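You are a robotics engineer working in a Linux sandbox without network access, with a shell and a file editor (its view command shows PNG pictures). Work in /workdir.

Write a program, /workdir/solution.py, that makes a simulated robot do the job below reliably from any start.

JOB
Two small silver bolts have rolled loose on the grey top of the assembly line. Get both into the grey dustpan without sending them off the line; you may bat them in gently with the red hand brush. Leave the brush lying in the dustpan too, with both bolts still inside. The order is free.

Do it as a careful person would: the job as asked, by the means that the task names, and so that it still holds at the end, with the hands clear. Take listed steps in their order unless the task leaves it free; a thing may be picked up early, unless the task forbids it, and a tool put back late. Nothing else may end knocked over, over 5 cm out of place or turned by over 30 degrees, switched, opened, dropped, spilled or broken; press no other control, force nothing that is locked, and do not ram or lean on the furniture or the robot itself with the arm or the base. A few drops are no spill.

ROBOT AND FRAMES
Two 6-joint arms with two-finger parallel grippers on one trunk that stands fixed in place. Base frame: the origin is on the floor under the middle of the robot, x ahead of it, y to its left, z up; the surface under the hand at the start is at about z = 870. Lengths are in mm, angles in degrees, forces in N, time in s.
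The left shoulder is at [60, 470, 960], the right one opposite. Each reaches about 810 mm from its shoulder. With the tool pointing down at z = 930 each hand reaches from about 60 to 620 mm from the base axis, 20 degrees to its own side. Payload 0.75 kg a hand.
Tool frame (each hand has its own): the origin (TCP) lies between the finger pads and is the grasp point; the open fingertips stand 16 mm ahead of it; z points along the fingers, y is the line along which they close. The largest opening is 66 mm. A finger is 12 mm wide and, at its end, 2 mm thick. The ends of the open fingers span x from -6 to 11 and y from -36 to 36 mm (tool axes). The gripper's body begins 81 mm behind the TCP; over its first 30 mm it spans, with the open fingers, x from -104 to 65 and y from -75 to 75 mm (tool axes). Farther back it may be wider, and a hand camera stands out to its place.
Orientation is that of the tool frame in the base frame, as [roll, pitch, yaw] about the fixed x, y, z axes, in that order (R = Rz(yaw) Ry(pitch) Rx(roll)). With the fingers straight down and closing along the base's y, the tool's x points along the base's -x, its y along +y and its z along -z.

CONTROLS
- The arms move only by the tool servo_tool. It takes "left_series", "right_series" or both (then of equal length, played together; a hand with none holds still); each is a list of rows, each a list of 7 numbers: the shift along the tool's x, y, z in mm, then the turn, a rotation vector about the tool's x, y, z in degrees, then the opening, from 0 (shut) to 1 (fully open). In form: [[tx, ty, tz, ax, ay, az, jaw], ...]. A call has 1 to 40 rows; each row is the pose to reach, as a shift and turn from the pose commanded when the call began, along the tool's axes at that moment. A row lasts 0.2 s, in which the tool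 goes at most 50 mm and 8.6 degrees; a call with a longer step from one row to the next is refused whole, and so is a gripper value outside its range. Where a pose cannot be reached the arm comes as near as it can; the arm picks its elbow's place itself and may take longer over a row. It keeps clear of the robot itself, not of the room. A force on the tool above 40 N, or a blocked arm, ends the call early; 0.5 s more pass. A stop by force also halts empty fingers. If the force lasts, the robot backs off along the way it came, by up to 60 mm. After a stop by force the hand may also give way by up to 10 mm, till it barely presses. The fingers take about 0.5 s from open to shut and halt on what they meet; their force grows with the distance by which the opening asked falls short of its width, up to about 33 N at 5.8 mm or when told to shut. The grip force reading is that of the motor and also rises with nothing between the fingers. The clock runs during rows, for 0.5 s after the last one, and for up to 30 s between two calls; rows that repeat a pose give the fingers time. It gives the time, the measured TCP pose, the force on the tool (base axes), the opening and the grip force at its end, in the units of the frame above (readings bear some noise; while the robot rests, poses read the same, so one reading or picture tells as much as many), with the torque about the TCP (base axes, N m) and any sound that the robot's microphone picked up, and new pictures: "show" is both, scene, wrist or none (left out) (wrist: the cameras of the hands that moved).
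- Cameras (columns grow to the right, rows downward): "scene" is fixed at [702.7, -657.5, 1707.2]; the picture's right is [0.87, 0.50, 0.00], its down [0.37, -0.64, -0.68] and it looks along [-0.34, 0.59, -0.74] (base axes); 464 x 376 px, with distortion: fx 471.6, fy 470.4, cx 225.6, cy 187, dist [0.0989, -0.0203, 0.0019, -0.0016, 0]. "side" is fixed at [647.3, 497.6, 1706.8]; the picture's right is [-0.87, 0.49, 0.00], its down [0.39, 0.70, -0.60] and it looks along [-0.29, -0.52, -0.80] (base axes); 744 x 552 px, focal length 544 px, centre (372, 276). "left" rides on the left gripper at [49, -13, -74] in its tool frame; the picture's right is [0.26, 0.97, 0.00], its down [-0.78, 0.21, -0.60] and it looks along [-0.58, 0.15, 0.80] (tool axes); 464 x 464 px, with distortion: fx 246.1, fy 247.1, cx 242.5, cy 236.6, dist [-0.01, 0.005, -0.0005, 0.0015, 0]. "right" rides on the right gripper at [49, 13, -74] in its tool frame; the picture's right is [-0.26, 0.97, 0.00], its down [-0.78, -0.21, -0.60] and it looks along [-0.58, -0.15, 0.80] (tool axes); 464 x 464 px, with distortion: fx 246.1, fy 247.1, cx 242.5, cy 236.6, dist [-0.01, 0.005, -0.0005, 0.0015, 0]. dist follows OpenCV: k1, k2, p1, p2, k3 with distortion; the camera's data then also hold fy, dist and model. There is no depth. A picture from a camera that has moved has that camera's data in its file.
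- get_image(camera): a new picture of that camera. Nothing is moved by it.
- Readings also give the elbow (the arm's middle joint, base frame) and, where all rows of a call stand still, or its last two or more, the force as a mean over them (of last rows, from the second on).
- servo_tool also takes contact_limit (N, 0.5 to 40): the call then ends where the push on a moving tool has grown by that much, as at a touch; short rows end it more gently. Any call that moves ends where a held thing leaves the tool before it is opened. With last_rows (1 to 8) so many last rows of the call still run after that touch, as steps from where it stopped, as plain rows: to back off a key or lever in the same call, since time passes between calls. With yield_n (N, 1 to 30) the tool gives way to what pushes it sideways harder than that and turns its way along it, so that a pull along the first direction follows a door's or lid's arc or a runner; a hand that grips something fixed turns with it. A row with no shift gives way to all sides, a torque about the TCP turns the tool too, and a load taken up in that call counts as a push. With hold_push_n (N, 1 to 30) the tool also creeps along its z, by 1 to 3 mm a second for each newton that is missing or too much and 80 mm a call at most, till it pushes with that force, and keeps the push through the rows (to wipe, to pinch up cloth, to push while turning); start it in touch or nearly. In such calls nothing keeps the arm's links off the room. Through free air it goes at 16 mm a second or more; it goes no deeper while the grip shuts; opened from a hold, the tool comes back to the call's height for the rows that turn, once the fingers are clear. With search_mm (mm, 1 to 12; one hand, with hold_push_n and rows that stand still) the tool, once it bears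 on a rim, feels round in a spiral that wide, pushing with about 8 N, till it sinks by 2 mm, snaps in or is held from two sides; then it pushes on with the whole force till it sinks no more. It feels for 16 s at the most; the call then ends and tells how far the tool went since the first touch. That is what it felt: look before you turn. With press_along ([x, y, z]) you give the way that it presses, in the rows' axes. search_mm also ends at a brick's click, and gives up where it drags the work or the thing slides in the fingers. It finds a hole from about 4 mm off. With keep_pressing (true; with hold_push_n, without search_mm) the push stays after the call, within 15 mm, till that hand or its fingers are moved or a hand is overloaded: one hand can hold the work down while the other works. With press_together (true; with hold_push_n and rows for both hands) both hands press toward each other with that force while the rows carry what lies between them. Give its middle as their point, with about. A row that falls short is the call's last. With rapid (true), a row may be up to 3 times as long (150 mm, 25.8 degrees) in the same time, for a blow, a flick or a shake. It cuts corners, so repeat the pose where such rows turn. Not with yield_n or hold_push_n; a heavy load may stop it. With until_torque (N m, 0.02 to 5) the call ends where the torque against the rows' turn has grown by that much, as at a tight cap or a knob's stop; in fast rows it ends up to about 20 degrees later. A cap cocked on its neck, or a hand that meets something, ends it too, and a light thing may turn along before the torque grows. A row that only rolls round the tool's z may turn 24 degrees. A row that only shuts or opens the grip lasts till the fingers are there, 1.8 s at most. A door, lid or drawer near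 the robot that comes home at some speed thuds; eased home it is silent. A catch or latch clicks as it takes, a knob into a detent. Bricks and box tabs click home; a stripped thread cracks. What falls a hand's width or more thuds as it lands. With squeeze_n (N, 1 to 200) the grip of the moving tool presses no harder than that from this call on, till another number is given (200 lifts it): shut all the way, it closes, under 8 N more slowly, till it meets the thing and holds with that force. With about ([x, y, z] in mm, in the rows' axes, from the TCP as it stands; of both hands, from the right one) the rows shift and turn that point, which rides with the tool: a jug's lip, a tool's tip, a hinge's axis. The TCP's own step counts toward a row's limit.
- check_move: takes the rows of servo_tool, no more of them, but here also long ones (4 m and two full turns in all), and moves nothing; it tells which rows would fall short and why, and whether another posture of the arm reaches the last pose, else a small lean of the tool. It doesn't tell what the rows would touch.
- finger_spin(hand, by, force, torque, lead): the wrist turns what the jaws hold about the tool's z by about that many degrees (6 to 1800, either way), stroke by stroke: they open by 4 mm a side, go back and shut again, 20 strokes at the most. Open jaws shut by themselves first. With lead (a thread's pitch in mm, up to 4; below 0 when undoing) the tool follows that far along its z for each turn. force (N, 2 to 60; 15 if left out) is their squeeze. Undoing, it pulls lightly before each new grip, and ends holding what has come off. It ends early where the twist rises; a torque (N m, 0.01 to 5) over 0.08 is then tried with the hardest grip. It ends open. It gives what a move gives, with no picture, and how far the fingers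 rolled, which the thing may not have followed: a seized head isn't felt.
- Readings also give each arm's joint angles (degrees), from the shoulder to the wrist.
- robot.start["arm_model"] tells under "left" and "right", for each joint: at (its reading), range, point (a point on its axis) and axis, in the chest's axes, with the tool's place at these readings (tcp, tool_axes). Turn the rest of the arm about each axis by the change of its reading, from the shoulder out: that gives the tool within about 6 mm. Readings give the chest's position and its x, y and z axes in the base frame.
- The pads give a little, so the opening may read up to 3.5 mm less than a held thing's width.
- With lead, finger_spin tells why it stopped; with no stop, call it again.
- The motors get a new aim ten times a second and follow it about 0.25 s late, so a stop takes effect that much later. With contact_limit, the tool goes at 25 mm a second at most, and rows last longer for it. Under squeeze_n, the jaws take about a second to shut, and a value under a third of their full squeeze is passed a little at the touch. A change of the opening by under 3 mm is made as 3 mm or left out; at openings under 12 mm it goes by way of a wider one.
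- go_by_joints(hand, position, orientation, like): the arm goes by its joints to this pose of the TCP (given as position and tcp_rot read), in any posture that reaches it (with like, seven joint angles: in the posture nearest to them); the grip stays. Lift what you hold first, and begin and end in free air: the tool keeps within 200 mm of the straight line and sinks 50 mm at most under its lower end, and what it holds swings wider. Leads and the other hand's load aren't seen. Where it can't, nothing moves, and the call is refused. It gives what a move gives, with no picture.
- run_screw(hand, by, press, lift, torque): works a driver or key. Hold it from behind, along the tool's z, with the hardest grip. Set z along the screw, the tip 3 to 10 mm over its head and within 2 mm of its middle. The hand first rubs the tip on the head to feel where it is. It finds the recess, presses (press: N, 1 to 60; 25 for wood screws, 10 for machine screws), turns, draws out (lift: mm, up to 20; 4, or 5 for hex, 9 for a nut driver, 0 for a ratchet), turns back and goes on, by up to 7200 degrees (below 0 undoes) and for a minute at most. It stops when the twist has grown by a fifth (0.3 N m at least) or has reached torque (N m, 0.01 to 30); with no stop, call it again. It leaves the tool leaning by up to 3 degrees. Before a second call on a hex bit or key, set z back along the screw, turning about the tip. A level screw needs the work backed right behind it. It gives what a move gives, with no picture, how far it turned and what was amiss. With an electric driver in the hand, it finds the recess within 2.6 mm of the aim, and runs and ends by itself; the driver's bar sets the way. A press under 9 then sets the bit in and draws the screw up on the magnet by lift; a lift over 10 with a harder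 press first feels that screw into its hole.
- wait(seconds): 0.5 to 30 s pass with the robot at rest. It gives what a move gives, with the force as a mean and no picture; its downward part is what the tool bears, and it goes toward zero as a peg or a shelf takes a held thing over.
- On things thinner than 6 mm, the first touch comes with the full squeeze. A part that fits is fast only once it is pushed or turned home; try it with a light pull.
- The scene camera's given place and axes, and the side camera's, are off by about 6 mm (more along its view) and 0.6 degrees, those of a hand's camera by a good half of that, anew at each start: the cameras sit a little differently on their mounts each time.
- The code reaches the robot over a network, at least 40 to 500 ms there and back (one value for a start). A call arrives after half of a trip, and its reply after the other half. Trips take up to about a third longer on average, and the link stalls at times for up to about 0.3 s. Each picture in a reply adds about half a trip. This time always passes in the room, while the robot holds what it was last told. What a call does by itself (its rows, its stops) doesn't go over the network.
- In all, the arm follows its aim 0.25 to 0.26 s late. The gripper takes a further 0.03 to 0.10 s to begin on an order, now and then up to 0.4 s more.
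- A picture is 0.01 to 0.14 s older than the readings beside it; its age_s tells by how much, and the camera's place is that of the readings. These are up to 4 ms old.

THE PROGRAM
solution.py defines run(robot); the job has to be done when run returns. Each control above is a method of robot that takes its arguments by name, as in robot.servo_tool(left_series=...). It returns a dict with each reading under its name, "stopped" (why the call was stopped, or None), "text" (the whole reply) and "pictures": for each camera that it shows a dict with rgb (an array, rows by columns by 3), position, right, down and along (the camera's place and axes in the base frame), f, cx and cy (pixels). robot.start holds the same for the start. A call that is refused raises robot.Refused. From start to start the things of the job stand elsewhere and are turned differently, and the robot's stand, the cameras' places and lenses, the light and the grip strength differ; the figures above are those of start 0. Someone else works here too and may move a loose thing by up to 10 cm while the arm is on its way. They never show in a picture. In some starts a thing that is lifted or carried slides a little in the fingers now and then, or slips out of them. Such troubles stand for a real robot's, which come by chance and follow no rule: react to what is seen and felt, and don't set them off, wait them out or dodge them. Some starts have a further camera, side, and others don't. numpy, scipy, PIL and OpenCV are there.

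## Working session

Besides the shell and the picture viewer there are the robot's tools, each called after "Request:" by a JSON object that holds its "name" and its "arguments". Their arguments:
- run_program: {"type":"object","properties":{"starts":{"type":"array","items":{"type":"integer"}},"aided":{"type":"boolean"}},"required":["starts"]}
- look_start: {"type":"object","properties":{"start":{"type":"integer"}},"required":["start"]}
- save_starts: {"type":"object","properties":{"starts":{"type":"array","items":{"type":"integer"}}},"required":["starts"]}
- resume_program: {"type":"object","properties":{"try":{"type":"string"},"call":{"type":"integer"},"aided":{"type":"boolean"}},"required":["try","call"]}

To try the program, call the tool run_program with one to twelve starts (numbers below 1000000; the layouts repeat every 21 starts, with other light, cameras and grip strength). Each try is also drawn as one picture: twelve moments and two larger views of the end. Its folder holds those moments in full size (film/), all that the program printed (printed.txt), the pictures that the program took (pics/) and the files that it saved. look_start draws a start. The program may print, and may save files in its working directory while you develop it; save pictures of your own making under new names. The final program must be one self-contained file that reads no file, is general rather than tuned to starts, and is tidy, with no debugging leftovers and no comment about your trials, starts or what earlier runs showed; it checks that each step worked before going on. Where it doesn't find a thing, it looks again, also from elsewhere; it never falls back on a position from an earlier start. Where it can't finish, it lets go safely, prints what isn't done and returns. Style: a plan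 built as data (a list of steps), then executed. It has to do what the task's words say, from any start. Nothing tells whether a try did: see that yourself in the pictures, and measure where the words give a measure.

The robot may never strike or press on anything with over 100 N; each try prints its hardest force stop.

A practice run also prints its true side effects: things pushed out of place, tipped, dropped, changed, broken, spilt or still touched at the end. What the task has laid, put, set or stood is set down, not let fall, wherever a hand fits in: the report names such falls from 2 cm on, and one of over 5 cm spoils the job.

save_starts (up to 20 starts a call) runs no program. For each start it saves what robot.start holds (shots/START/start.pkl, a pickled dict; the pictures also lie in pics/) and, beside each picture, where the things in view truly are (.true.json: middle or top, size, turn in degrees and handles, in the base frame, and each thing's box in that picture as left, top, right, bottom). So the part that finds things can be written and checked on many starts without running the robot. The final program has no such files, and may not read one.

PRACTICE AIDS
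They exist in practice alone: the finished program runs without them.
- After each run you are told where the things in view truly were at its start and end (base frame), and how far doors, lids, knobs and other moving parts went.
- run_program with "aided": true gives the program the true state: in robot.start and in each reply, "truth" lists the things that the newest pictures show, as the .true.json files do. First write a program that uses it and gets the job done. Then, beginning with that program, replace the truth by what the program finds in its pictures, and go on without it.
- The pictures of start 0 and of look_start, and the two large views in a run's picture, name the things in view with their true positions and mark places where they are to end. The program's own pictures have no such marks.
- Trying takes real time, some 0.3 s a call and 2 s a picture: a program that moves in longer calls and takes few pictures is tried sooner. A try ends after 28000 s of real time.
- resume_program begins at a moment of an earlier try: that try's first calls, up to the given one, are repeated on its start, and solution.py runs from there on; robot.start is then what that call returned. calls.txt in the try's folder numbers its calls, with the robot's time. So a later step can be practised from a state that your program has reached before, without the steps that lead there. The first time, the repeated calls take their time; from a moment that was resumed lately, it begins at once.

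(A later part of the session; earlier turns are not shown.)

```bash
cd /workdir && cat src/i_job.py
```

```text
# ----------------------------------------------------------------- the job

# Ways to look at a spot: the side to come from, the hand's spin, its least lean and its distance.
PAN_VIEWS = ((0, 0, 6, 240), (25, 80, 15, 210), (-25, -80, 15, 210), (0, 0, 30, 190))
MORE_PAN_VIEWS = ((15, 40, 25, 220), (-15, -40, 25, 220), (30, -20, 15, 260), (-30, 20, 15, 260))
WATCHES = ((0, 0, 32, 410), (20, 0, 26, 380), (-20, 0, 26, 380))
BRUSH_VIEWS = ((0, 0, 2, 270), (0, 60, 2, 270), (0, -60, 2, 270), (0, 0, 10, 300))
# Where to look for the pan: ahead, toward the arm's own side, and the hand's spin.
PAN_SPOTS = ((540, 0, 0), (620, -40, 0), (560, 0, 70), (560, 0, -70), (470, -60, 0), (560, 200, 0), (600, -130, 35))


class Job:
    def __init__(self, robot):
        self.left, self.right = self.arms = Arm(robot, "left"), Arm(robot, "right")
        self.scene = Scene()
        self.pan_spots = itertools.cycle(PAN_SPOTS)
        self.brush_planned = False
        self.brush_place = None     # where the brush is to lie, in the pan's frame
        self.picked = 0             # how many times a bolt has been picked up
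        self.line_is_bare = False   # a whole search has shown no loose bolt

    def other(self, arm):
        return self.left if arm is self.right else self.right

    def nearest_arm(self, pose):
        return min(self.arms, key=lambda arm: np.linalg.norm(pose[:2, 3] - arm.shoulder[:2]))

    def holder_of(self, parts):
        return next((arm for arm in self.arms if arm.holds(parts)), None)

    # -------------------------------------------------------------- moving

    def hand_points(self, arm):
        points = hand_dots(arm.sign, round(max(arm.opening, arm.width) / 2) * 2)[0]
        if not arm.load:
            return points
        load = BRUSH_DOTS if arm.holds(BRUSH_PARTS) else BOLT_PARTS[0]
        return np.vstack([points] + [carry(turn("y", droop) @ arm.load.held, load) for droop in {0, arm.load.droop}])

    def lifted(self, arm, pose, level):
        """The pose, raised till the hand and its load are that far over the top."""
        points, result, height = self.hand_points(arm), pose, 0.0
        for _ in range(4):
            lack = TOP + level - carry(result, points)[:, 2].min()
            if lack < 1:
                break
            height += lack
            result = arm.raised(pose, height)
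        return result

    def travel(self, arm, goal):
        """Up, across and down to the goal, by the lowest way that is clear."""
        room, points = Room(self.scene), self.hand_points(arm)
        for margin, level in itertools.product((14, 3), (45, 70, 85, 100, 125, 160, 200)):
            stops = [self.lifted(arm, pose, level) for pose in (arm.pose, goal)]
            way = np.linspace(*(arm.joints_for(stop) for stop in stops), 40)
            if all(room.clears(carry(arm.pose_at(joints), points), margin) for joints in way):
                break
        other = self.other(arm)
        way = np.vstack([np.linspace(arm.joints, way[0], 4), way[::3], np.linspace(way[-1], arm.joints_for(goal), 4)])
        if min(arm.gap(joints, other) for joints in way) < min(20, arm.gap(arm.joints, other) - 1):
            if other.load or alike(other.pose, self.home(other), 30):
                raise Setback("the arms are in each other's way")
            self.park(other)
        previous = arm.pose
        for stop in stops + [goal]:
            if abs(change_of(invert(previous) @ stop)).max() > 8:
                arm.move(stop, 0.7 if arm.load else 1.0)
                previous = stop

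    def touch_down(self, arm, pose, pace=1.0):
        """Lower the hand till it, or its load, bears on what lies under it; tell whether it does."""
        arm.move(shift(z=-2) @ pose, pace, touching=True)
        for depth in (6, 10, 14, 18):
            before = arm.pose[2, 3]
            arm.move(shift(z=-depth) @ pose, touching=True)
            if before - arm.pose[2, 3] < 2.0:
                arm.ease()
                if arm.pose[2, 3] > before + 3:
                    arm.move(shift(z=before - 3 - pose[2, 3]) @ pose, touching=True)
                return True
        return False

    def let_go(self, arm, release):
        """Lower the load to its place, open the fingers in two stages and lift them clear."""
        self.travel(arm, self.lifted(arm, arm.raised(release.pose, 30), 15))
        arm.settle(arm.raised(release.pose, 16), 3.0, 0.7)
        if arm.width < LEAST_GRIP:
            raise Setback("the load slipped out of the fingers")
        place = release.pose @ arm.load.held
        if arm.holds(BRUSH_PARTS):
            self.touch_down(arm, shift(z=2) @ release.pose, 0.7)
            self.scene.brush = place
        else:
            arm.move(release.pose, touching=True)
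            self.scene.bolts.append(on_top(*carry(release.pose, BOLT_GRIP)[:2], yaw_of(place)))
        arm.load = None
        arm.grip(min(arm.width + 7, release.opening))
        arm.grip(release.opening)
        arm.move(arm.backed(arm.pose, 30), 0.7, touching=True)
        arm.move(self.lifted(arm, arm.pose, 100))

    def put_back(self, arm):
        """Set the load down where it was taken."""
        self.let_go(arm, arm.load.grasp)

    def stand_aside(self, arm):
        """Make way for the other arm, watching the pan if it is known."""
        if arm.calibrated:
            self.travel(arm, self.viewpoint(arm, self.scene.pan[:3, 3], WATCHES[0]))
        else:
            self.park(arm)

    def home(self, arm):
        return shift(290, -450 * arm.sign, 1140) @ hand_turn(0)

    def park(self, arm):
        self.travel(arm, self.home(arm))

    def use(self, arm):
        """Give the line to this arm, with both hands empty."""
        for holder in self.arms:
            if holder.load:
                self.put_back(holder)
        self.stand_aside(self.other(arm))
        if not arm.calibrated:
            self.calibrate(arm)

    def recover(self):
        """After a setback: lift the hands clear, and look for what is not in the fingers that were to hold it."""
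        for arm in self.arms:
            with contextlib.suppress(Setback):
                spot, shut = arm.pose[:3, 3], arm.opening == 0
                if arm.load:
                    arm.grip(0)
                    arm.load = arm.load if arm.width > LEAST_GRIP else None
                if shut and not arm.load:
                    arm.grip(min(arm.width + 16, OPEN))
                if not arm.load:
                    arm.move(self.lifted(arm, arm.pose, 110), 0.7, touching=True)
                arm.align()
                if shut and not arm.load:
                    self.observe(self.look_at(arm, spot, PAN_VIEWS[0]))

    # ------------------------------------------------------------- looking

    def viewpoint(self, arm, point, way):
        """A pose that points the fingers at a spot of the top, as steeply as is easy to reach."""
        side, spin, least_lean, distance = way
        options = []
        for lean, share, back in itertools.product(range(least_lean, 61, 4), (1, 0.5, 0), (0, 50, 100)):
            pose = (shift(point[0], point[1], TOP) @ hand_turn(arm.bearing(point) + share * side, lean)
                    @ turn("z", spin) @ shift(0.3 * (distance + back) - 27, 0, -distance - back))
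            strain = 2 * max(EASY_ELBOW - arm.joints_for(pose)[2], 0)
            options += [(lean + 20 * (1 - share) + back / 10 + strain, pose)] if arm.reaches(pose) else []
        room, points = Room(self.scene), hand_dots(arm.sign, OPEN)[0]
        other = self.other(arm)

        def hindrance(pose):
            blocked = other.load and arm.gap(arm.joints_for(pose), other) < 30
            return 0 if room.clears(carry(pose, points), 25) and not blocked else np.inf

        pose = cheapest(options, hindrance)[1]
        if pose is None:
            raise Setback(f"the {arm.side} hand has no way to look there")
        return pose

    def look_at(self, arm, point, way):
        arm.opening = OPEN
        self.travel(arm, self.viewpoint(arm, point, way))
        return arm.look()

    def over(self, arm, pose, level):
        """A place above the pose from which the hand's camera sees where the fingers are to go."""
        poses = shift(*(-70 * pose[:2, 2])) @ pose, pose
        return self.lifted(arm, max(poses, key=lambda each: min(arm.joints_for(each)[2], EASY_ELBOW)), level)

    def discover_pan(self, arm):
        for x, y, spin in itertools.islice(self.pan_spots, 5):
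            sighting = find_pan(self.look_at(arm, (x, -arm.sign * y), (0, spin, 2, 260)))
            if sighting:
                self.scene.pan = sighting.pose
                return
        raise Setback("the dustpan was not found")

    def calibrate(self, arm):
        """Measure the arm's offsets from views of the pan, taking more of them till enough agree."""
        scene, known, views, records = self.scene, self.scene.pan, [], []
        if known is None:
            self.discover_pan(arm)
        for count, way in enumerate(PAN_VIEWS + MORE_PAN_VIEWS):
            views.append(self.look_at(arm, carry(scene.pan, (20, 0, 0)), way))
            sighting = find_pan(views[-1], scene.pan)
            if sighting:
                if not alike(sighting.pose, scene.pan, 45):
                    scene.pan, records = sighting.pose, []
                records.append((views[-1], sighting))
            least, tolerance = (4, 1.7) if count < 6 else (3, 3.0)
            if len(records) >= least:
                arm.measure_mount(views)
                pan, misfits = arm.measure_offsets(records, scene.pan)
                if misfits.max() < tolerance:
                    break
                del records[misfits.argmax()]
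                arm.forget_offsets()
        else:
            scene.pan = known
            raise Setback(f"the {arm.side} hand's views of the dustpan do not agree")
        if self.other(arm).calibrated and alike(pan, known, 35):
            arm.base, pan = known @ invert(pan), known
        scene.pan, arm.calibrated = pan, True
        for view, _ in records:
            self.observe(arm.place_view(view))

    def observe(self, view):
        """Bring the scene up to date with a picture of an empty hand."""
        scene, brush = self.scene, find_brush(view)
        if scene.brush is not None and brush_share(view, scene.brush) > 0.5 and brush_match(view, scene.brush) < 0.15:
            scene.brush = None
        if brush is not None and (scene.brush is None or brush_share(view, brush) > 0.7):
            scene.brush = brush
        scene.study(view)

    def watch_pan(self, arm):
        """Have the other hand see whether the pan is still where this one is about to set its load; give that view."""
        scene, watcher = self.scene, self.other(arm)
        for way in WATCHES:
            view = self.look_at(watcher, scene.pan[:3, 3], way)
            view = view.without(finger_parts(arm.width) + body_parts(arm.sign), arm.pose)
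            sighting = find_pan(view.without(arm.load.parts, arm.pose @ arm.load.held), scene.pan)
            if sighting:
                if not alike(sighting.pose, scene.pan, 16):
                    scene.move_pan(sighting.pose)
                view.pose = scene.pan @ invert(sighting.pose) @ view.pose
                return view
        raise Setback("the dustpan was not found again")

    def inspect_pan(self, arm, satisfied):
        """Look into the pan from one side after another, till it shows what is hoped for."""
        scene, seen = self.scene, False
        for way in PAN_VIEWS:
            view = self.look_at(arm, carry(scene.pan, (10, 0, 0)), way)
            brush = find_brush(view)
            sighting = find_pan(view if brush is None else view.without(BRUSH_PARTS, brush), scene.pan)
            if sighting:
                seen = True
                scene.move_pan(sighting.pose)
                self.observe(view)
                if satisfied():
                    break
        if not seen:
            raise Setback("the dustpan was not found again")

    def search(self, found, arms):
        """Look along the line, then again from other sides, till something is found."""
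        scene = self.scene
        for (y, spin), arm, share in itertools.product(((250, 0), (130, 70), (480, 0), (330, -70)), arms, (0.5, 0.84, 0.2)):
            if found():
                return
            self.use(arm)
            point = scene.near + share * (scene.far - scene.near), -arm.sign * y
            self.observe(self.look_at(arm, point, (-arm.bearing(point), spin, 2, 220)))

    # ----------------------------------------------------------- the bolts

    def follow_bolt(self, view, bolt):
        self.observe(view)
        near = [other for other in self.scene.loose_bolts() if apart(other, bolt) < 40]
        if not near:
            raise Setback("the bolt is no longer where it was seen")
        return min(near, key=lambda other: apart(other, bolt))

    def take_bolt(self):
        scene = self.scene
        bolt = min(scene.loose_bolts(), key=lambda bolt: plan_bolt_grasp(scene, self.nearest_arm(bolt), bolt)[0])
        arm = self.nearest_arm(bolt)
        self.use(arm)
        bolt = self.follow_bolt(self.look_at(arm, bolt[:3, 3], (0, 0, 10, 140)), bolt)
        shown, grasp = scene.shown, plan_bolt_grasp(scene, arm, bolt)[1]
        if grasp:
            self.travel(arm, self.over(arm, grasp.pose, 70))
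            bolt = self.follow_bolt(arm.look(), bolt)
            grasp = plan_bolt_grasp(scene, arm, bolt)[1]
        if all(apart(bolt, other) > 22 for other in shown + scene.shown):
            scene.forget(bolt)
            raise Setback("a close look does not show the bolt")
        if not grasp:
            raise Setback("the fingers cannot get at the bolt")
        arm.opening = grasp.opening
        self.travel(arm, arm.raised(grasp.pose, 35))
        arm.settle(arm.raised(grasp.pose, 14), 2.0)
        if not self.touch_down(arm, grasp.pose):
            raise Setback("the fingers found no ground")
        arm.grip(0)
        scene.forget(bolt)
        if not LEAST_GRIP < arm.width < 38:
            arm.shunned.append(grasp.pose)
            raise Setback("the fingers missed the bolt")
        arm.load = Load(BOLT_PARTS, invert(grasp.pose) @ bolt, grasp, bolt)
        self.picked += 1
        return arm

    def bolt_release(self, arm):
        place = None if self.brush_place is None else self.scene.pan @ self.brush_place
        release = plan_bolt_release(self.scene, arm, place)[1]
        if not release:
            self.put_back(arm)
            raise Setback("no place for the bolt is within reach")
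        return release

    def stow_bolt(self, count):
        """Bring the bolts in the pan up to this count."""
        scene, arm = self.scene, self.holder_of(BOLT_PARTS)
        if not arm:
            self.search(lambda: scene.loose_bolts() or self.bolts_stowed(count), self.arms)
            self.line_is_bare = not scene.loose_bolts()
            if self.bolts_stowed(count):
                return
            if self.line_is_bare:
                raise Setback("no loose bolt was found")
            arm = self.take_bolt()
        release, pan = self.bolt_release(arm), scene.pan
        self.travel(arm, arm.raised(release.pose, 45))
        self.watch_pan(arm)
        if scene.pan is not pan:
            release = self.bolt_release(arm)
        self.let_go(arm, release)
        self.inspect_pan(arm, lambda: sum(scene.in_pan(bolt[:3, 3]) for bolt in scene.shown) >= count)

    def bolts_stowed(self, count):
        """Whether so many bolts lie in the pan, and it is known how they got there or that none is left."""
        return (self.scene.pan is not None and len(self.scene.stowed_bolts()) >= count
                and (self.picked >= count or self.line_is_bare))

    # ----------------------------------------------------------- the brush

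    def sight_brush(self):
        """Find the brush, and see all of it with the arm that is to take it."""
        scene = self.scene
        for way in BRUSH_VIEWS:
            self.search(lambda: scene.brush is not None, self.arms[::-1])
            if scene.brush is None:
                break
            arm = self.nearest_arm(scene.brush)
            self.use(arm)
            view = self.look_at(arm, carry(scene.brush, (0, 0, BRUSH_AXIS)), way)
            self.observe(view)
            if scene.brush is not None and brush_share(view, scene.brush) > 0.7 and brush_match(view, scene.brush) > 0.75:
                return arm
        raise Setback("the brush was not found")

    def reserve_brush_place(self):
        place = plan_brush(self.scene, self.sight_brush()).place
        self.brush_place = None if place is None else invert(self.scene.pan) @ place
        self.brush_planned = True

    def take_brush(self, arm, grasp):
        scene = self.scene
        self.travel(arm, self.over(arm, grasp.pose, 110))
        view = arm.look()
        seen = fit_brush(view, scene.brush, (4, 4, 0, 0, 0, 1.5))[1]
        if brush_match(view, seen) < 0.7 or apart(seen, scene.brush) > 15:
            self.observe(view)
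            raise Setback("the brush is no longer where it was seen")
        grasp = grasp._replace(pose=seen @ invert(scene.brush) @ grasp.pose)
        scene.brush, arm.opening = seen, grasp.opening
        self.travel(arm, arm.backed(grasp.pose, 50))
        arm.settle(arm.backed(grasp.pose, 28), 3.0)
        arm.move(grasp.pose)
        if abs(arm.pose - grasp.pose)[:3, 3].max() > 4:
            arm.move(grasp.pose)
        arm.grip(0)
        if not 15 < arm.width < 45:
            arm.shunned.append(grasp.pose)
            raise Setback("the fingers missed the brush")
        hand, scene.brush = arm.pose, None
        arm.load = Load(BRUSH_PARTS, invert(hand) @ seen, grasp._replace(pose=hand), seen, likely_droop(hand, seen))
        arm.move(self.lifted(arm, hand, 25), 0.7)

    def check_hold(self, arm, view):
        """Take over from the other hand's view how far the brush has drooped or slid, where that is plain."""
        hand, load = arm.pose, arm.load
        fits = [fit_brush(view, hand @ turn("y", droop) @ load.held, (5, 4, 4, 0, 4, 0), hand) for droop in (0, -15, 15, -40, 40)]
        seen = invert(hand) @ max(fits, key=lambda fit: fit[0])[1]
        if brush_match(view, hand @ seen) > 0.6:
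            droop, slide = change_of(seen @ invert(load.held))[4], (invert(load.held) - invert(seen))[0, 3]
            held = turn("y", droop * (abs(droop) > 3)) @ load.held @ shift(slide * (abs(slide) > 9))
            arm.load = load._replace(held=held, droop=0.0)

    def brush_release(self, arm):
        """The hand's pose at which to let go. The floor is to take back some droop, freeing the handle."""
        room, load = Room(self.scene), arm.load
        droop = change_of(load.held @ invert(load.origin) @ load.grasp.pose)[4]
        held = turn("y", -np.clip(droop, -10, 10)) @ load.held
        places = brush_places(self.scene, room, rest_of(load.origin))
        release = plan_brush_release(room, arm, places, held, load.grasp.opening)[1]
        if not release:
            arm.shunned.append(load.grasp.pose)
            self.put_back(arm)
            raise Setback("no place for the brush is within reach")
        return release

    def stow_brush(self):
        """Lay the brush in the pan, or else where it can be taken with a hold that reaches the pan."""
        scene, arm = self.scene, self.holder_of(BRUSH_PARTS)
        if not arm:
            arm = self.sight_brush()
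            if scene.brush_stowed():
                return
            grasp, stage, _ = plan_brush(scene, arm)
            if not grasp:
                raise Setback("the brush cannot be brought to the pan")
            self.take_brush(arm, grasp)
            if stage is not None:
                self.let_go(arm, grasp._replace(pose=stage @ invert(arm.load.held)))
                return
        self.travel(arm, self.lifted(arm, self.brush_release(arm).pose, 45))
        self.check_hold(arm, self.watch_pan(arm))
        self.let_go(arm, self.brush_release(arm))
        expected = scene.brush
        self.inspect_pan(arm, lambda: scene.brush is not expected)


# ---------------------------------------------------------------- the plan

Step = namedtuple("Step", "name action done")
TRIES = 8


def make_plan(job):
    return [
        Step("find the dustpan with the right hand", lambda: job.use(job.right), lambda: job.right.calibrated),
        Step("choose the brush's place in it", job.reserve_brush_place, lambda: job.brush_planned),
        Step("find the dustpan with the left hand", lambda: job.use(job.left), lambda: job.left.calibrated),
        Step("put one bolt in the dustpan", lambda: job.stow_bolt(1), lambda: job.bolts_stowed(1)),
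        Step("put the other bolt in the dustpan", lambda: job.stow_bolt(2), lambda: job.bolts_stowed(2)),
        Step("lay the brush in the dustpan", job.stow_brush, job.scene.brush_stowed),
    ]


def run(robot):
    job = Job(robot)
    plan = make_plan(job)
    tries = dict.fromkeys(plan, 0)
    job.recover()
    while True:
        step = next((step for step in plan if not step.done() and tries[step] < TRIES), None)
        if step is None:
            break
        tries[step] += 1
        try:
            step.action()
        except Setback as setback:
            print(f"Setback in '{step.name}': {setback}")
            job.recover()
    for arm in job.arms:
        with contextlib.suppress(Setback):
            if arm.load:
                job.put_back(arm)
            job.park(arm)
    undone = [step.name for step in plan if not step.done()]
    print("Not done: " + "; ".join(undone) if undone else "Both bolts and the brush lie in the dustpan.")
```

```bash
cd /workdir && cat src/f_arm.py
```

```text
# ---------------------------------------------------------------- the arms

UPPER_ARM, FOREARM, HAND, CRANK = 305.85, 300.0, 200.0, 11.23
JOINTS_LOW = np.array([-120, -60, 29, -100, 12, -168])
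JOINTS_HIGH = np.array([120, 68, 160, 100, 122, 168])
EASY_ELBOW = 52.0       # with the elbow straighter than this, friction reads as a large force
LEAST_GRIP = 3.5        # fingers that read less than this are empty

Grasp = namedtuple("Grasp", "pose opening")
# A load's shape, its pose in the tool, how and where it was taken, and how far it may have drooped unseen.
Load = namedtuple("Load", "parts held grasp origin droop", defaults=[0.0])


def elbow_play(elbow, shoulder_turn=0.0):
    """How far an elbow at this angle has to turn to stay pressed against its friction while the shoulder turns."""
    return 0.25 / np.sin(np.radians(elbow - CRANK)) * (1 + abs(shoulder_turn) / 4.5)


class Arm:
    """An arm with its measured offsets. It moves evenly in its joints, ahead of their friction."""

    def __init__(self, robot, side):
        self.robot, self.side, self.reading = robot, side, robot.start
        self.sign = 1 if side == "right" else -1
        self.mirror = np.array([self.sign, 1, 1, self.sign, 1, self.sign])
        self.shoulder = np.add(robot.start["arm_model"][side]["point"][1], robot.start["chest position"])
        self.base = np.eye(4)               # brings this arm's findings into line with the other's
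        self.offsets = np.zeros(6)          # true minus read joint angles
        self.camera_error = np.eye(4)       # of the camera, in the tool's frame
        self.mount = np.zeros(3)            # where the camera sees the fingers
        self.calibrated = False
        self.lags = np.array([[0.15, 2.65, 0.75, 0.25, 0.3, 0.25],          # of falling joint angles
                              [-0.15, 0.4, -0.05, -0.25, -0.1, -0.25]])     # of rising ones
        self.easy_elbow = EASY_ELBOW
        self.command = self.joints
        self.opening = OPEN
        self.load = None
        self.shunned = []                   # poses at which something went wrong

    @property
    def joints(self):
        return np.delete(self.reading[self.side + "_joint angles"], 2) * self.mirror

    @property
    def width(self):
        return self.reading[self.side + "_grip_width"]

    @property
    def pose(self):
        return self.pose_at(self.joints)

    def holds(self, parts):
        return self.load is not None and self.load.parts is parts

    def lags_at(self, joints):
        """How far each joint trails its command, falling and rising; the weight on it adds to what was learnt."""
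        stretch = np.linalg.norm((carry(self.forward(joints), (0, 0, -HAND)) - self.shoulder)[:2]) - 495
        lags = self.lags.copy()
        lags[:, 1] += stretch * np.array([0.0051, 0.0021])
        lags[:, 1:3] += 0.33 * self.holds(BRUSH_PARTS)
        return lags

    def forward(self, joints):
        waist, shoulder, elbow, twist, wrist, roll = joints
        return (shift(*self.shoulder) @ turn("z", waist) @ turn("y", shoulder + CRANK) @ shift(z=UPPER_ARM)
                @ turn("y", elbow - CRANK) @ shift(z=FOREARM)
                @ turn("z", twist) @ turn("y", wrist) @ turn("z", roll) @ shift(z=HAND))

    def pose_at(self, joints):
        """Where the fingers truly are at these readings."""
        return self.base @ self.forward(joints + self.offsets) @ self.camera_error @ shift(*self.mount)

    def joints_for(self, poses):
        """The readings at which the fingers truly take the pose, or each of several."""
        poses = invert(self.base) @ poses @ invert(shift(z=HAND) @ self.camera_error @ shift(*self.mount))
        x, y, z = (poses[..., :3, 3] - self.shoulder).T
        cosine = (x * x + y * y + z * z - UPPER_ARM ** 2 - FOREARM ** 2) / (2 * UPPER_ARM * FOREARM)
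        waist, bend = np.arctan2(y, x), np.arccos(np.clip(cosine, -1, 1))
        slope = np.arctan2(np.hypot(x, y), z) - np.arctan2(FOREARM * np.sin(bend), UPPER_ARM + FOREARM * np.cos(bend))
        forearm = Rotation.from_euler("ZY", np.stack([waist, slope + bend], -1))
        rest = forearm.inv().as_matrix() @ poses[..., :3, :3]
        angles = [waist, slope, bend, np.arctan2(rest[..., 1, 2], rest[..., 0, 2]),
                  np.arccos(np.clip(rest[..., 2, 2], -1, 1)), np.arctan2(rest[..., 2, 1], -rest[..., 2, 0])]
        return np.degrees(np.stack(angles, -1)) + (0, -CRANK, CRANK, 0, 0, 0) - self.offsets

    def reaches(self, poses):
        joints = self.joints_for(poses)
        return ((joints > JOINTS_LOW) & (joints < JOINTS_HIGH)).all(-1)

    def spheres(self, joints):
        """Centres and radii of spheres that cover the forearm, the hand and its load."""
        hand = self.pose_at(joints)
        wrist = carry(hand, (0, 0, -HAND))
        elbow = carry(turn("z", joints[0]) @ turn("y", joints[1] + CRANK), (0, 0, UPPER_ARM)) + self.shoulder
        spheres = [(*centre, 55) for centre in np.linspace(elbow, wrist, 6)]
        spheres += [(*carry(hand, centre), radius) for centre, radius in (((-15, 0, -100), 105), ((0, 0, -25), 60))]
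        if self.load:
            spheres += [(*carry(hand @ self.load.held, part.mean(0)), 40) for part in self.load.parts]
        return np.array(spheres)

    def gap(self, joints, other):
        """The room that this arm, at these joint angles, leaves to the other."""
        mine, theirs = self.spheres(joints)[:, None], other.spheres(other.joints)
        return (np.linalg.norm((mine - theirs)[..., :3], axis=2) - (mine + theirs)[..., 3]).min()

    def bearing(self, point):
        return np.degrees(np.arctan2(point[1] - self.shoulder[1], point[0] - self.shoulder[0]))

    def raised(self, pose, height):
        """The pose lifted by that height; it is drawn inward and tilted as far as elbow and wrist demand."""
        frame = shift(*pose[:3, 3]) @ turn("z", self.bearing(pose[:3, 3] - HAND * pose[:3, 2]))
        elbow = self.joints_for(pose)[2]
        elbow = min(elbow + elbow_play(elbow) - elbow_play(elbow, height / 10) - 0.1, EASY_ELBOW)
        shifts = np.array([frame @ shift(-draw, 0, height) for draw in np.arange(0, 200, 0.5)])
        for tilt in range(0, 60, 2):
            poses = shifts @ turn("y", -tilt) @ invert(frame) @ pose
            result = poses[(self.joints_for(poses)[:, 2] > elbow).argmax()]
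            if self.joints_for(result)[4] < JOINTS_HIGH[4]:
                break
        return result

    def backed(self, pose, height):
        """The pose lifted by that height in the plane between the fingers."""
        x, y, z = pose[:3, 1]
        return self.raised(shift(*(-height * z / (1 - z * z) * np.array([x, y]))) @ pose, height)

    def call(self, control, **arguments):
        try:
            self.reading = getattr(self.robot, control)(**arguments)
        except self.robot.Refused as refusal:
            raise Setback(f"the {self.side} arm refused a move: {refusal}")
        trouble = self.reading["stopped"] or "out of reach" in self.reading["text"] and "fell short"
        if trouble:
            self.command = self.joints - self.lags_at(self.joints)[1] * (0, 1, 1, 0, 0, 0)
            raise Setback(f"the {self.side} arm {trouble}")

    def align(self):
        """Command the present place outright, so that the commanded pose is known exactly."""
        command = self.joints - self.lags_at(self.joints).mean(0)
        pose = self.forward(command)
        with contextlib.suppress(Setback):
            self.call("go_by_joints", hand=self.side, position=pose[:3, 3].tolist(),
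                      orientation=Rotation.from_matrix(pose[:3, :3]).as_euler("xyz", degrees=True).tolist(),
                      like=np.insert(command * self.mirror, 2, 0).tolist())
            self.command = command

    def play(self, commands):
        back = invert(self.forward(self.command))
        rows = [change_of(back @ self.forward(joints)).tolist() + [self.opening / OPEN] for joints in commands]
        self.call("servo_tool", **{self.side + "_series": rows})
        self.command = commands[-1]

    def stations(self, goal, slack):
        """The joint angles to pass on the way to the goal, whose distance from the shoulder may be off by the slack.

        Shoulder and elbow of a stretched arm, working against each other, read as the force limit. So there
        each leg of the way turns both alike: all up, or all down.
        """
        start, reach = self.joints, carry(goal, (0, 0, -HAND)) - self.shoulder
        shifts = np.outer(sorted(np.linspace(-slack, slack, 41), key=abs), reach / np.linalg.norm(reach))
        targets = self.joints_for(np.array([shift(*offset) for offset in shifts]) @ goal)
        targets = np.clip(targets, JOINTS_LOW - 2, JOINTS_HIGH + 2)
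        way, elbows = targets[0] - start, sorted((start[2], targets[0, 2]))
        if elbows[0] > self.easy_elbow - 1:
            return [targets[0]]
        least, drop = np.array([0.3, elbow_play(elbows[0], way[1])]), way[1] + way[2] / 2
        together = ((targets - start)[:, 1:3] * np.sign(drop) >= least * min(abs(drop), 1)).all(1)
        if together.any():
            return [targets[together.argmax()]]
        shares = np.array([0.0, 1.0])
        if way[1] * way[2] < 0 and abs(way[2]) > 4:
            elbows[1] = min(elbows[1], self.easy_elbow)
            bends = np.geomspace(*np.subtract(elbows, 20), int(np.log((elbows[1] - 20) / (elbows[0] - 20)) / 0.6) + 2) + 20
            shares = np.sort((bends - start[2]) / way[2])
        stations = [start + shares[0] * way] if shares[0] > 0.01 else []
        for before, after in zip(shares, shares[1:]):
            corner, leg = start + (before + after) / 2 * way, (after - before) * abs(way[1:3])
            lift = leg / 2 + (0.3, elbow_play(corner[2] - leg[1] / 2, leg[0]))
            corner[1:3] -= lift
            corner[4] += lift.sum() * np.cos(np.radians(corner[3]))
            stations += [np.clip(corner, JOINTS_LOW - 3, JOINTS_HIGH + 2), start + after * way]
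        return stations + [targets[0]] if shares[-1] < 0.99 else stations

    def glide(self, target, pace, touching):
        """Go evenly to these joint angles; in free air, learn how far each joint lags."""
        start = self.joints
        way = target - start
        moving, rising = abs(way) > 0.08, (way > 0).astype(int)
        first, last = (joints - self.lags_at(joints)[rising, range(6)] for joints in (start, target))
        if start[2] < self.easy_elbow:
            first[2] += np.clip(way[2], -elbow_play(start[2]), elbow_play(start[2]))
        first, last = np.where(moving, (first, last), self.command)
        relief = []
        if target[2] < self.easy_elbow and not touching:
            slack = moving * (target - self.lags_at(target).mean(0) - last)
            relief = [last + slack * (0, 0.5, 0, 0, 0, 0), last + slack * (0, 0.9, 0.6, 0, 0, 0)]
        poses = [self.forward(start + share * way) for share in np.linspace(0, 1, 7)]
        steps = np.array([change_of(invert(a) @ b) for a, b in zip(poses, poses[1:])]).reshape(-1, 2, 3)
        count = (6 * np.linalg.norm(steps, axis=2).max(0) / (19, 3.8)).max() / pace
        legs = int(count // 32) + 1
        rows = np.arange(1, int(count / legs) + 4)
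        for leg in range(legs):
            commands = first + np.outer((leg + (1 - np.cos(np.pi * rows / rows[-1])) / 2) / legs, last - first)
            commands[0] = (commands[0] + self.command) / 2
            self.play([*commands, commands[-1], *(relief if leg == legs - 1 else [])])
        surprise = np.where(moving, self.joints - target, 0)
        if abs(surprise).max() > 4:
            raise Setback(f"the {self.side} arm did not arrive")
        if not touching:
            self.lags[rising, range(6)] += (0.25, 0.3, 0.15, 0.15, 0.15, 0.15) * surprise

    def move(self, goal, pace=1.0, touching=False):
        """Go to the pose. Force stops of a half stretched arm are put down to friction: one, or a few on the way up."""
        patience = 4
        while True:
            try:
                for station in self.stations(goal, 6.0 if touching else 1.5):
                    upward = station[1] < self.joints[1]
                    self.glide(station, pace, touching)
                return
            except Setback as setback:
                patience -= 1 if upward else 3
                if patience < 0 or "force on the tool" not in str(setback) or self.joints[2] > 75:
                    self.shunned.append(goal)
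                    raise
                self.easy_elbow = max(self.easy_elbow, self.joints[2] + 10)
                self.align()

    def ease(self):
        """Stop pressing, and stay in touch."""
        self.play([self.joints - np.average(self.lags_at(self.joints), axis=0, weights=(1, 4))] * 2)

    def settle(self, goal, tolerance, pace=1.0):
        """Go to the pose, and correct what the friction leaves over in the level."""
        for _ in range(3):
            self.move(goal, pace)
            if apart(self.pose, goal) < tolerance:
                break

    def grip(self, opening):
        self.opening = opening
        self.play([self.command] * 2)

    def look(self):
        view = View(self.robot.get_image(camera=self.side)["pictures"][self.side])
        view.joints, view.camera = self.joints, invert(self.forward(self.joints)) @ view.pose
        return self.place_view(view, self.calibrated)

    def place_view(self, view, calibrated=True):
        """Give a view its true pose, from the readings and the camera's nominal place on the tool."""
        fingers = self.pose_at(view.joints)
        view.pose = fingers @ shift(*-self.mount) @ view.camera
        view.pivot = fingers[:3, 3]
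        view.doubt = np.array([3.0, 0.5, 0.5] if calibrated else [8.0, 4.0, 4.0])
        view.clear = ~view.silhouette(finger_parts(self.width) + [PALM], fingers, 5 if calibrated else 18)
        return view

    def measure_mount(self, views):
        """Find the fingers as the shape that stays dark in all views; the last was taken just now."""
        view, fingers, pose = views[-1], finger_parts(self.width), self.pose
        grey = np.max([other.grey for other in views], 0)
        near = view.silhouette([box((-10, 15), (-45, 45), (-5, 20))], pose, 30)
        levels = [np.median(grey[near & part]) for part in (view.silhouette(fingers, pose), view.clear)]
        evidence = np.clip(4 * (np.log(np.exp(levels).mean()) - grey), -1, 1) * near
        self.mount += climb(lambda x: view.cover([(fingers, evidence)], pose @ shift(*x)), [3, 3, 3])[0]

    def forget_offsets(self):
        self.offsets, self.camera_error = np.zeros(6), np.eye(4)

    def measure_offsets(self, records, pan):
        """Fit the offsets, use them to find the pan's edges anew in each view, and fit them again."""
        pan = self.fit_offsets(records, pan)[0]
        return self.fit_offsets([(view, fit_pan(self.place_view(view), pan)) for view, _ in records], pan)

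    def fit_offsets(self, records, pan):
        """Fit the offsets to (view, sighting) records of one pan; give its pose and each record's misfit."""
        spread = np.r_[1.2, 1, 1, 3.5, 2.5, 3.5, 4, 4, 4, 0.4, 0.4, 0.4]
        scatter = np.array([2, 2, 2, 0.2, 0.2, 0.2])

        def pan_at(x):
            return pan @ shift(x[12], x[13]) @ turn("z", x[14])

        def errors(x):
            terms = [(x[:12] + np.r_[np.zeros(6), self.mount, 0, 0, 0]) / spread, np.arcsinh(x[12:15] / (10, 10, 1.5))]
            for (view, sighting), own in zip(records, x[15:].reshape(-1, 6)):
                view.pose = self.forward(view.joints + x[:6]) @ nudge(x[6:12] + own) @ view.camera
                terms += [own / scatter, edge_errors(view, pan_at(x), *sighting[2:]) / EDGE_DOUBT]
            return np.concatenate(terms)

        x = least_squares(errors, np.zeros(15 + 6 * len(records)), max_nfev=15).x
        self.offsets, self.camera_error = x[:6], nudge(x[6:12])
        return pan_at(x), np.linalg.norm(x[15:].reshape(-1, 6) / scatter, axis=1)
```

```bash
cd /workdir && cat src/a_geom.py src/b_shapes.py src/g_scene.py
```

```text
"""Put the two loose bolts, then the hand brush, into the dustpan.

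Each arm first measures its own joint offsets by looking at the dustpan. The
left hand picks the bolts up and sets them on the pan's floor; the right hand
lays the brush beside them. Lengths are in mm, angles in degrees, and poses are
4 x 4 matrices in the base frame.
"""
import contextlib
import copy
import functools
import itertools
from collections import namedtuple

import cv2
import numpy as np
from scipy import ndimage
from scipy.optimize import least_squares, minimize
from scipy.spatial.transform import Rotation

TOP = 870.0     # height of the line's top
OPEN = 66.0     # widest opening of a gripper


class Setback(Exception):
    """A step did not work; it may be tried again after a new look."""


# ---------------------------------------------------------------- geometry

def shift(x=0.0, y=0.0, z=0.0):
    pose = np.eye(4)
    pose[:3, 3] = x, y, z
    return pose


def turn(axis, angle):
    i, j = {"x": (1, 2), "y": (2, 0), "z": (0, 1)}[axis]
    c, s = np.cos(np.radians(angle)), np.sin(np.radians(angle))
    pose = np.eye(4)
    pose[i, i], pose[i, j], pose[j, i], pose[j, j] = c, -s, s, c
    return pose


def nudge(change):
    """The pose made of a shift and a rotation vector."""
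    pose = shift(*change[:3])
    pose[:3, :3] = cv2.Rodrigues(np.radians(np.asarray(change[3:], float)))[0]
    return pose


def change_of(pose):
    """The shift and the rotation vector of a pose."""
    return np.r_[pose[:3, 3], Rotation.from_matrix(pose[:3, :3]).as_rotvec(degrees=True)]


def invert(pose):
    result = np.eye(4)
    result[:3, :3] = pose[:3, :3].T
    result[:3, 3] = -pose[:3, 3] @ pose[:3, :3]
    return result


def carry(pose, points):
    return np.asarray(points, float) @ pose[:3, :3].T + pose[:3, 3]


def on_top(x, y, yaw):
    return shift(x, y, TOP) @ turn("z", yaw)


def yaw_of(pose):
    return np.degrees(np.arctan2(pose[1, 0], pose[0, 0]))


def apart(first, second):
    """The level distance between two poses."""
    return np.linalg.norm(first[:2, 3] - second[:2, 3])


def alike(first, second, distance):
    """Whether two poses on the top agree to that distance, at their origins and 200 mm from them."""
    return apart(first, second) < distance and np.radians(abs(wrap(yaw_of(first) - yaw_of(second)))) < distance / 200


def wrap(angle, period=360.0):
    return (angle + period / 2) % period - period / 2


def hand_turn(heading, lean=0.0, roll=0.0):
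    """Fingers down, closing across the heading, their tips leaning toward it."""
    return turn("z", heading) @ turn("x", roll) @ turn("y", 180.0 - lean)


def box(xs, ys, zs):
    return np.array(list(itertools.product(xs, ys, zs)), float)


def ring(x, y_radius, z_radius, z, corners=10):
    angle = np.arange(corners) * 2 * np.pi / corners
    return np.c_[np.full(corners, x), y_radius * np.cos(angle), z + z_radius * np.sin(angle)]


def loft(*sections):
    """The convex parts between cross-sections that follow one another."""
    return [np.vstack(pair) for pair in zip(sections, sections[1:])]



# ------------------------------------------------------------------ shapes
# A shape is a list of convex parts, each given by its corners.

# The dustpan's frame: origin under the middle of its floor, x toward the lip.
PAN_BACK, PAN_LIP, PAN_FRONT, PAN_SIDE = -84.0, 84.0, 129.7, 120.3
PAN_FLOOR, PAN_RIM = 3.0, 49.5
PAN_WALL_X, PAN_WALL_Z = (PAN_BACK, -32.0, 118.0), (PAN_RIM, PAN_RIM, 4.5)
PAN_BASE = box((PAN_BACK, PAN_FRONT), (-PAN_SIDE, PAN_SIDE), (PAN_FLOOR,))
PAN_WALLS = (
    loft(ring(PAN_BACK, 12, 12, 43), ring(-150, 12, 12, 48), ring(-213, 11, 11, 53))
    + [box((PAN_BACK - 2, PAN_BACK + 1), (-PAN_SIDE, PAN_SIDE), (0, PAN_RIM)),
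       box((PAN_BACK, PAN_BACK + 15), (-PAN_SIDE, PAN_SIDE), (PAN_RIM - 3, PAN_RIM))]
    + [part for side in (-1, 1) for part in loft(*(
        box((x,), (side * 118, side * 122), (0, np.interp(x, PAN_WALL_X, PAN_WALL_Z)))
        for x in (PAN_BACK, -32, -2, 28, 58, 88, 118, PAN_FRONT)))])


def pan_edges():
    """Points along the dustpan's edges, the edges' directions, and which edges bound the dark lip."""
    lines = [((PAN_FRONT, -PAN_SIDE, 1), (PAN_FRONT, PAN_SIDE, 1)),
             ((PAN_LIP, 117, 5), (PAN_LIP, -117, 5)),
             ((PAN_BACK, -PAN_SIDE, PAN_FLOOR), (PAN_BACK, PAN_SIDE, PAN_FLOOR))]
    for y in (-PAN_SIDE, PAN_SIDE):
        rim = [(x, y, z) for x, z in zip(PAN_WALL_X, PAN_WALL_Z)]
        foot = (PAN_BACK, y, PAN_FLOOR)
        lines += [(rim[0], rim[1]), (rim[1], rim[2]), (rim[0], (PAN_BACK, y / 6, PAN_RIM)),
                  (foot, rim[0]), (foot, (PAN_LIP, y, PAN_FLOOR))]
    points, directions, on_lip = [], [], []
    for index, (start, end) in enumerate(np.array(lines, float)):
        length = np.linalg.norm(end - start)
        count = int(length / 13)
        points += [start + (end - start) * (k + 0.5) / count for k in range(count)]
        directions += [(end - start) / length] * count
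        on_lip += [index < 2] * count
    return np.array(points), np.array(directions), np.array(on_lip)


PAN_EDGE_POINTS, PAN_EDGE_DIRECTIONS, PAN_EDGE_ON_LIP = pan_edges()

# The brush's frame: origin under its middle, x toward the head, bristles down.
BRUSH_HEAD = loft(*(box((x,), (-y, y), (51, 61)) for x, y in ((-17, 17), (25, 17), (67, 17), (109, 17), (142, 12))))
BRUSH_HANDLE = loft(*(ring(x, radius, radius, 61.7 - x / 21) for x, radius in
                      ((5, 12), (-30, 12), (-65, 11.5), (-100, 11), (-132, 11), (-142, 4))))
BRUSH_RED = BRUSH_HEAD + BRUSH_HANDLE
BRISTLE_LENGTH = 50.0
BRISTLES = loft(*(box((x,), (-18, 18), (0, BRISTLE_LENGTH)) for x in (-10, 39, 88, 138)))
BRUSH_PARTS = BRUSH_RED + BRISTLES
BRUSH_AXIS = 58.0       # height of the line through head and handle
BRUSH_RESTS = [shift(z=height) @ turn("x", roll) @ shift(z=-BRUSH_AXIS)     # upright, on a side, on its back
               for roll, height in ((0, BRUSH_AXIS), (90, 18), (-90, 18), (180, 15))]

# A bolt's frame: origin under its middle, x along it.
BOLT_PARTS = [box((-16, 16), (-6, 6), (0, 12))]

# The hand, in the tool's frame.
FINGERTIP = box((-1.3, 7.7), (0,), (16,))
PALM = box((-35, 35), (-75, 75), (-111, -81))


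def finger_parts(opening):
    half = opening / 2
    return [np.vstack([box((-1.3, 7.7), (side * half, side * (half + 2.6)), (16,)),
                       box((-23, 22), (side * (half + 4.5), side * (half + 34)), (-55,))])
            for side in (-1, 1)]


def body_parts(sign):
    """Palm, finger rail, wrist, the bracket on the palm and the camera; the sign is the camera's side."""
    return [PALM, box((-25, 25), (-67, 67), (-81, -55)), box((-35, 35), (-35, 35), (-235, -111)),
            box((-104, -35), (-25, 25), (-125, -70)), box((40, 66), (2 * sign, 28 * sign), (-95, -68))]


def dots(parts, step=7.0):
    """Points spread over the parts' edges and diagonals."""
    points = np.vstack([np.linspace(a, b, int(np.linalg.norm(b - a) / step) + 2)
                        for part in parts for a, b in itertools.combinations(part, 2)])
    corners = np.vstack(parts)
    return np.vstack([corners, points[np.unique(np.round(points / step), axis=0, return_index=True)[1]]])


# --------------------------------------------------------------- the scene

CELL = 3.0
MAP = top_grid(CELL)
CLUTTER_HEIGHT = 100.0


def cells_of(points):
    """The indices of the map's cells that lie under the points."""
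    cells = np.round((points - MAP[0, 0])[:, :2] / CELL).astype(int)
    return tuple(np.clip(cells, 0, np.subtract(MAP.shape[:2], 1)).T)


class Scene:
    """What is known of the line and of the things on it."""

    def __init__(self):
        self.pan = None
        self.brush = None
        self.bolts = []
        self.shown = []                         # the bolts that the last picture bore out
        self.bare_votes = np.zeros(MAP.shape[:2])
        self.other_votes = np.zeros(MAP.shape[:2])
        self.near, self.far = 200.0, 720.0      # the line's edges

    def on_line(self, points):
        return (points[..., 0] > self.near) & (points[..., 0] < self.far)

    def seen_bare(self, points):
        return (self.bare_votes > self.other_votes)[cells_of(points)]

    def in_pan(self, points, margin=0.0):
        """Whether each point lies over the pan's floor."""
        x, y, _ = carry(invert(self.pan), points).T
        return (x > PAN_BACK + margin) & (x < PAN_LIP - margin) & (abs(y) < PAN_SIDE - margin)

    def stowed_bolts(self):
        return [bolt for bolt in self.bolts if self.in_pan(bolt[:3, 3])]

    def loose_bolts(self):
        return [bolt for bolt in self.bolts if not self.in_pan(bolt[:3, 3])]

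    def brush_stowed(self):
        if self.brush is None:
            return False
        head = carry(self.brush, [(x, 0, BRUSH_AXIS) for x in (0, 35, 70)])
        return self.in_pan(head, 5).all() and head[:, 2].max() < TOP + BRUSH_AXIS + 20

    def move_pan(self, pose):
        """The pan has been seen at this pose; what lies in it is expected to have gone along."""
        change = pose @ invert(self.pan)
        self.bolts = self.loose_bolts() + [change @ bolt for bolt in self.stowed_bolts()]
        self.pan = pose

    def study(self, view):
        """Take in the line and the bolts from a picture; pan and brush are taken as known."""
        lip_lines = [box((x,), (-PAN_SIDE, PAN_SIDE), (0, 5)) for x in (PAN_LIP, PAN_FRONT)]
        hidden = view.silhouette(PAN_WALLS + lip_lines, self.pan, 4)
        if self.brush is not None:
            hidden |= view.silhouette(BRUSH_PARTS, self.brush, 5)
        self.map_top(view, hidden | view.silhouette([PAN_BASE], self.pan, 4))
        bolt_map = BoltMap(view, hidden, self.on_line)
        found = bolt_map.bolts()
        others = self.bolts
        for bolt in found:
            match = min(others, key=functools.partial(apart, bolt), default=None)
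            others = [other for other in others if other is not match or apart(other, bolt) > 22]
        verdicts = [bolt_map.verdict(other) * all(apart(other, bolt) > 22 for bolt in found) for other in others]
        self.bolts = found + [other for other, verdict in zip(others, verdicts) if verdict >= 0]
        self.shown = found + [other for other, verdict in zip(others, verdicts) if verdict > 0]

    def forget(self, bolt):
        self.bolts = [other for other in self.bolts if other is not bolt]

    def map_top(self, view, hidden):
        """Vote on where the bare top lies, and place the line's edges by the votes."""
        grey, shows = view.sample(view.grey, MAP)
        green = view.sample(cv2.GaussianBlur(view.green, (0, 0), 2.0), MAP)[0]
        shows &= (view.sample(hidden, MAP)[0] < 0.01) & view.steep(MAP)
        sure = shows & (abs(MAP[..., 0] - self.pan[0, 3]) < 130)
        if sure.sum() < 1500:
            return
        bare = (abs(grey - np.median(grey[sure])) < 0.45) & (abs(green - np.median(green[sure])) < 0.022)
        self.bare_votes += shows & bare
        self.other_votes += shows & ~bare
        profile = self.bare_votes.sum(1) - 0.7 * self.other_votes.sum(1)
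        rows, middle = MAP[:, 0, 0], int((self.pan[0, 3] - MAP[0, 0, 0]) / CELL)
        self.far = rows[middle + np.cumsum(profile[middle:]).argmax()]
        self.near = rows[middle - np.cumsum(profile[middle::-1]).argmax()]


class Room:
    """The heights of what stands on the line, to keep the hands clear of it."""

    def __init__(self, scene, brush=True, without_bolt=None):
        clutter = (scene.other_votes > 2 * scene.bare_votes) & scene.on_line(MAP)
        for pose, middle, half in ((scene.pan, -42, (215, 160)), (scene.brush, 0, (180, 65))):
            if pose is not None:
                local = carry(invert(on_top(*pose[:2, 3], yaw_of(pose)) @ shift(middle)), MAP)
                clutter &= (abs(local[..., :2]) > half).any(-1)
        self.heights = CLUTTER_HEIGHT * ndimage.binary_opening(clutter, np.ones((15, 15))).astype(np.float32)
        self.heights[MAP[..., 0] > scene.far + 5] = 1000
        self.widened = {}
        if scene.pan is not None:
            self.add(PAN_WALLS, scene.pan)
        if brush and scene.brush is not None:
            self.add(BRUSH_PARTS, scene.brush)
        for bolt in scene.bolts:
            if bolt is not without_bolt:
                self.add(BOLT_PARTS, bolt)

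    def add(self, parts, pose):
        for part in parts:
            corners = carry(pose, part)
            outline = cv2.convexHull(np.round((corners - MAP[0, 0])[:, 1::-1] / CELL * 16).astype(np.int32))
            layer = cv2.fillConvexPoly(np.zeros_like(self.heights), outline, corners[:, 2].max() - TOP, shift=4)
            self.heights = np.maximum(self.heights, layer)

    def clears(self, points, margin, grounded=0):
        """Whether the points keep the margin; the first so many may touch the top or the pan's floor."""
        if margin not in self.widened:
            size = 2 * int(margin / CELL) + 1
            self.widened[margin] = cv2.dilate(self.heights, cv2.getStructuringElement(cv2.MORPH_ELLIPSE, (size, size)))
        free = points[:, 2] - TOP - margin
        free[:grounded] = np.maximum(free[:grounded], 8.0)
        return (free >= self.widened[margin][cells_of(points)]).all()

    def crowding(self, points, grounded):
        """A cost for the nearness of other things; infinite where the points would hit them."""
        cost = np.inf
        for margin, price in ((2, 60), (4, 35), (7, 15), (10, 6), (13, 0)):
            if not self.clears(points, margin, grounded):
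                break
            cost = price
        return cost
```

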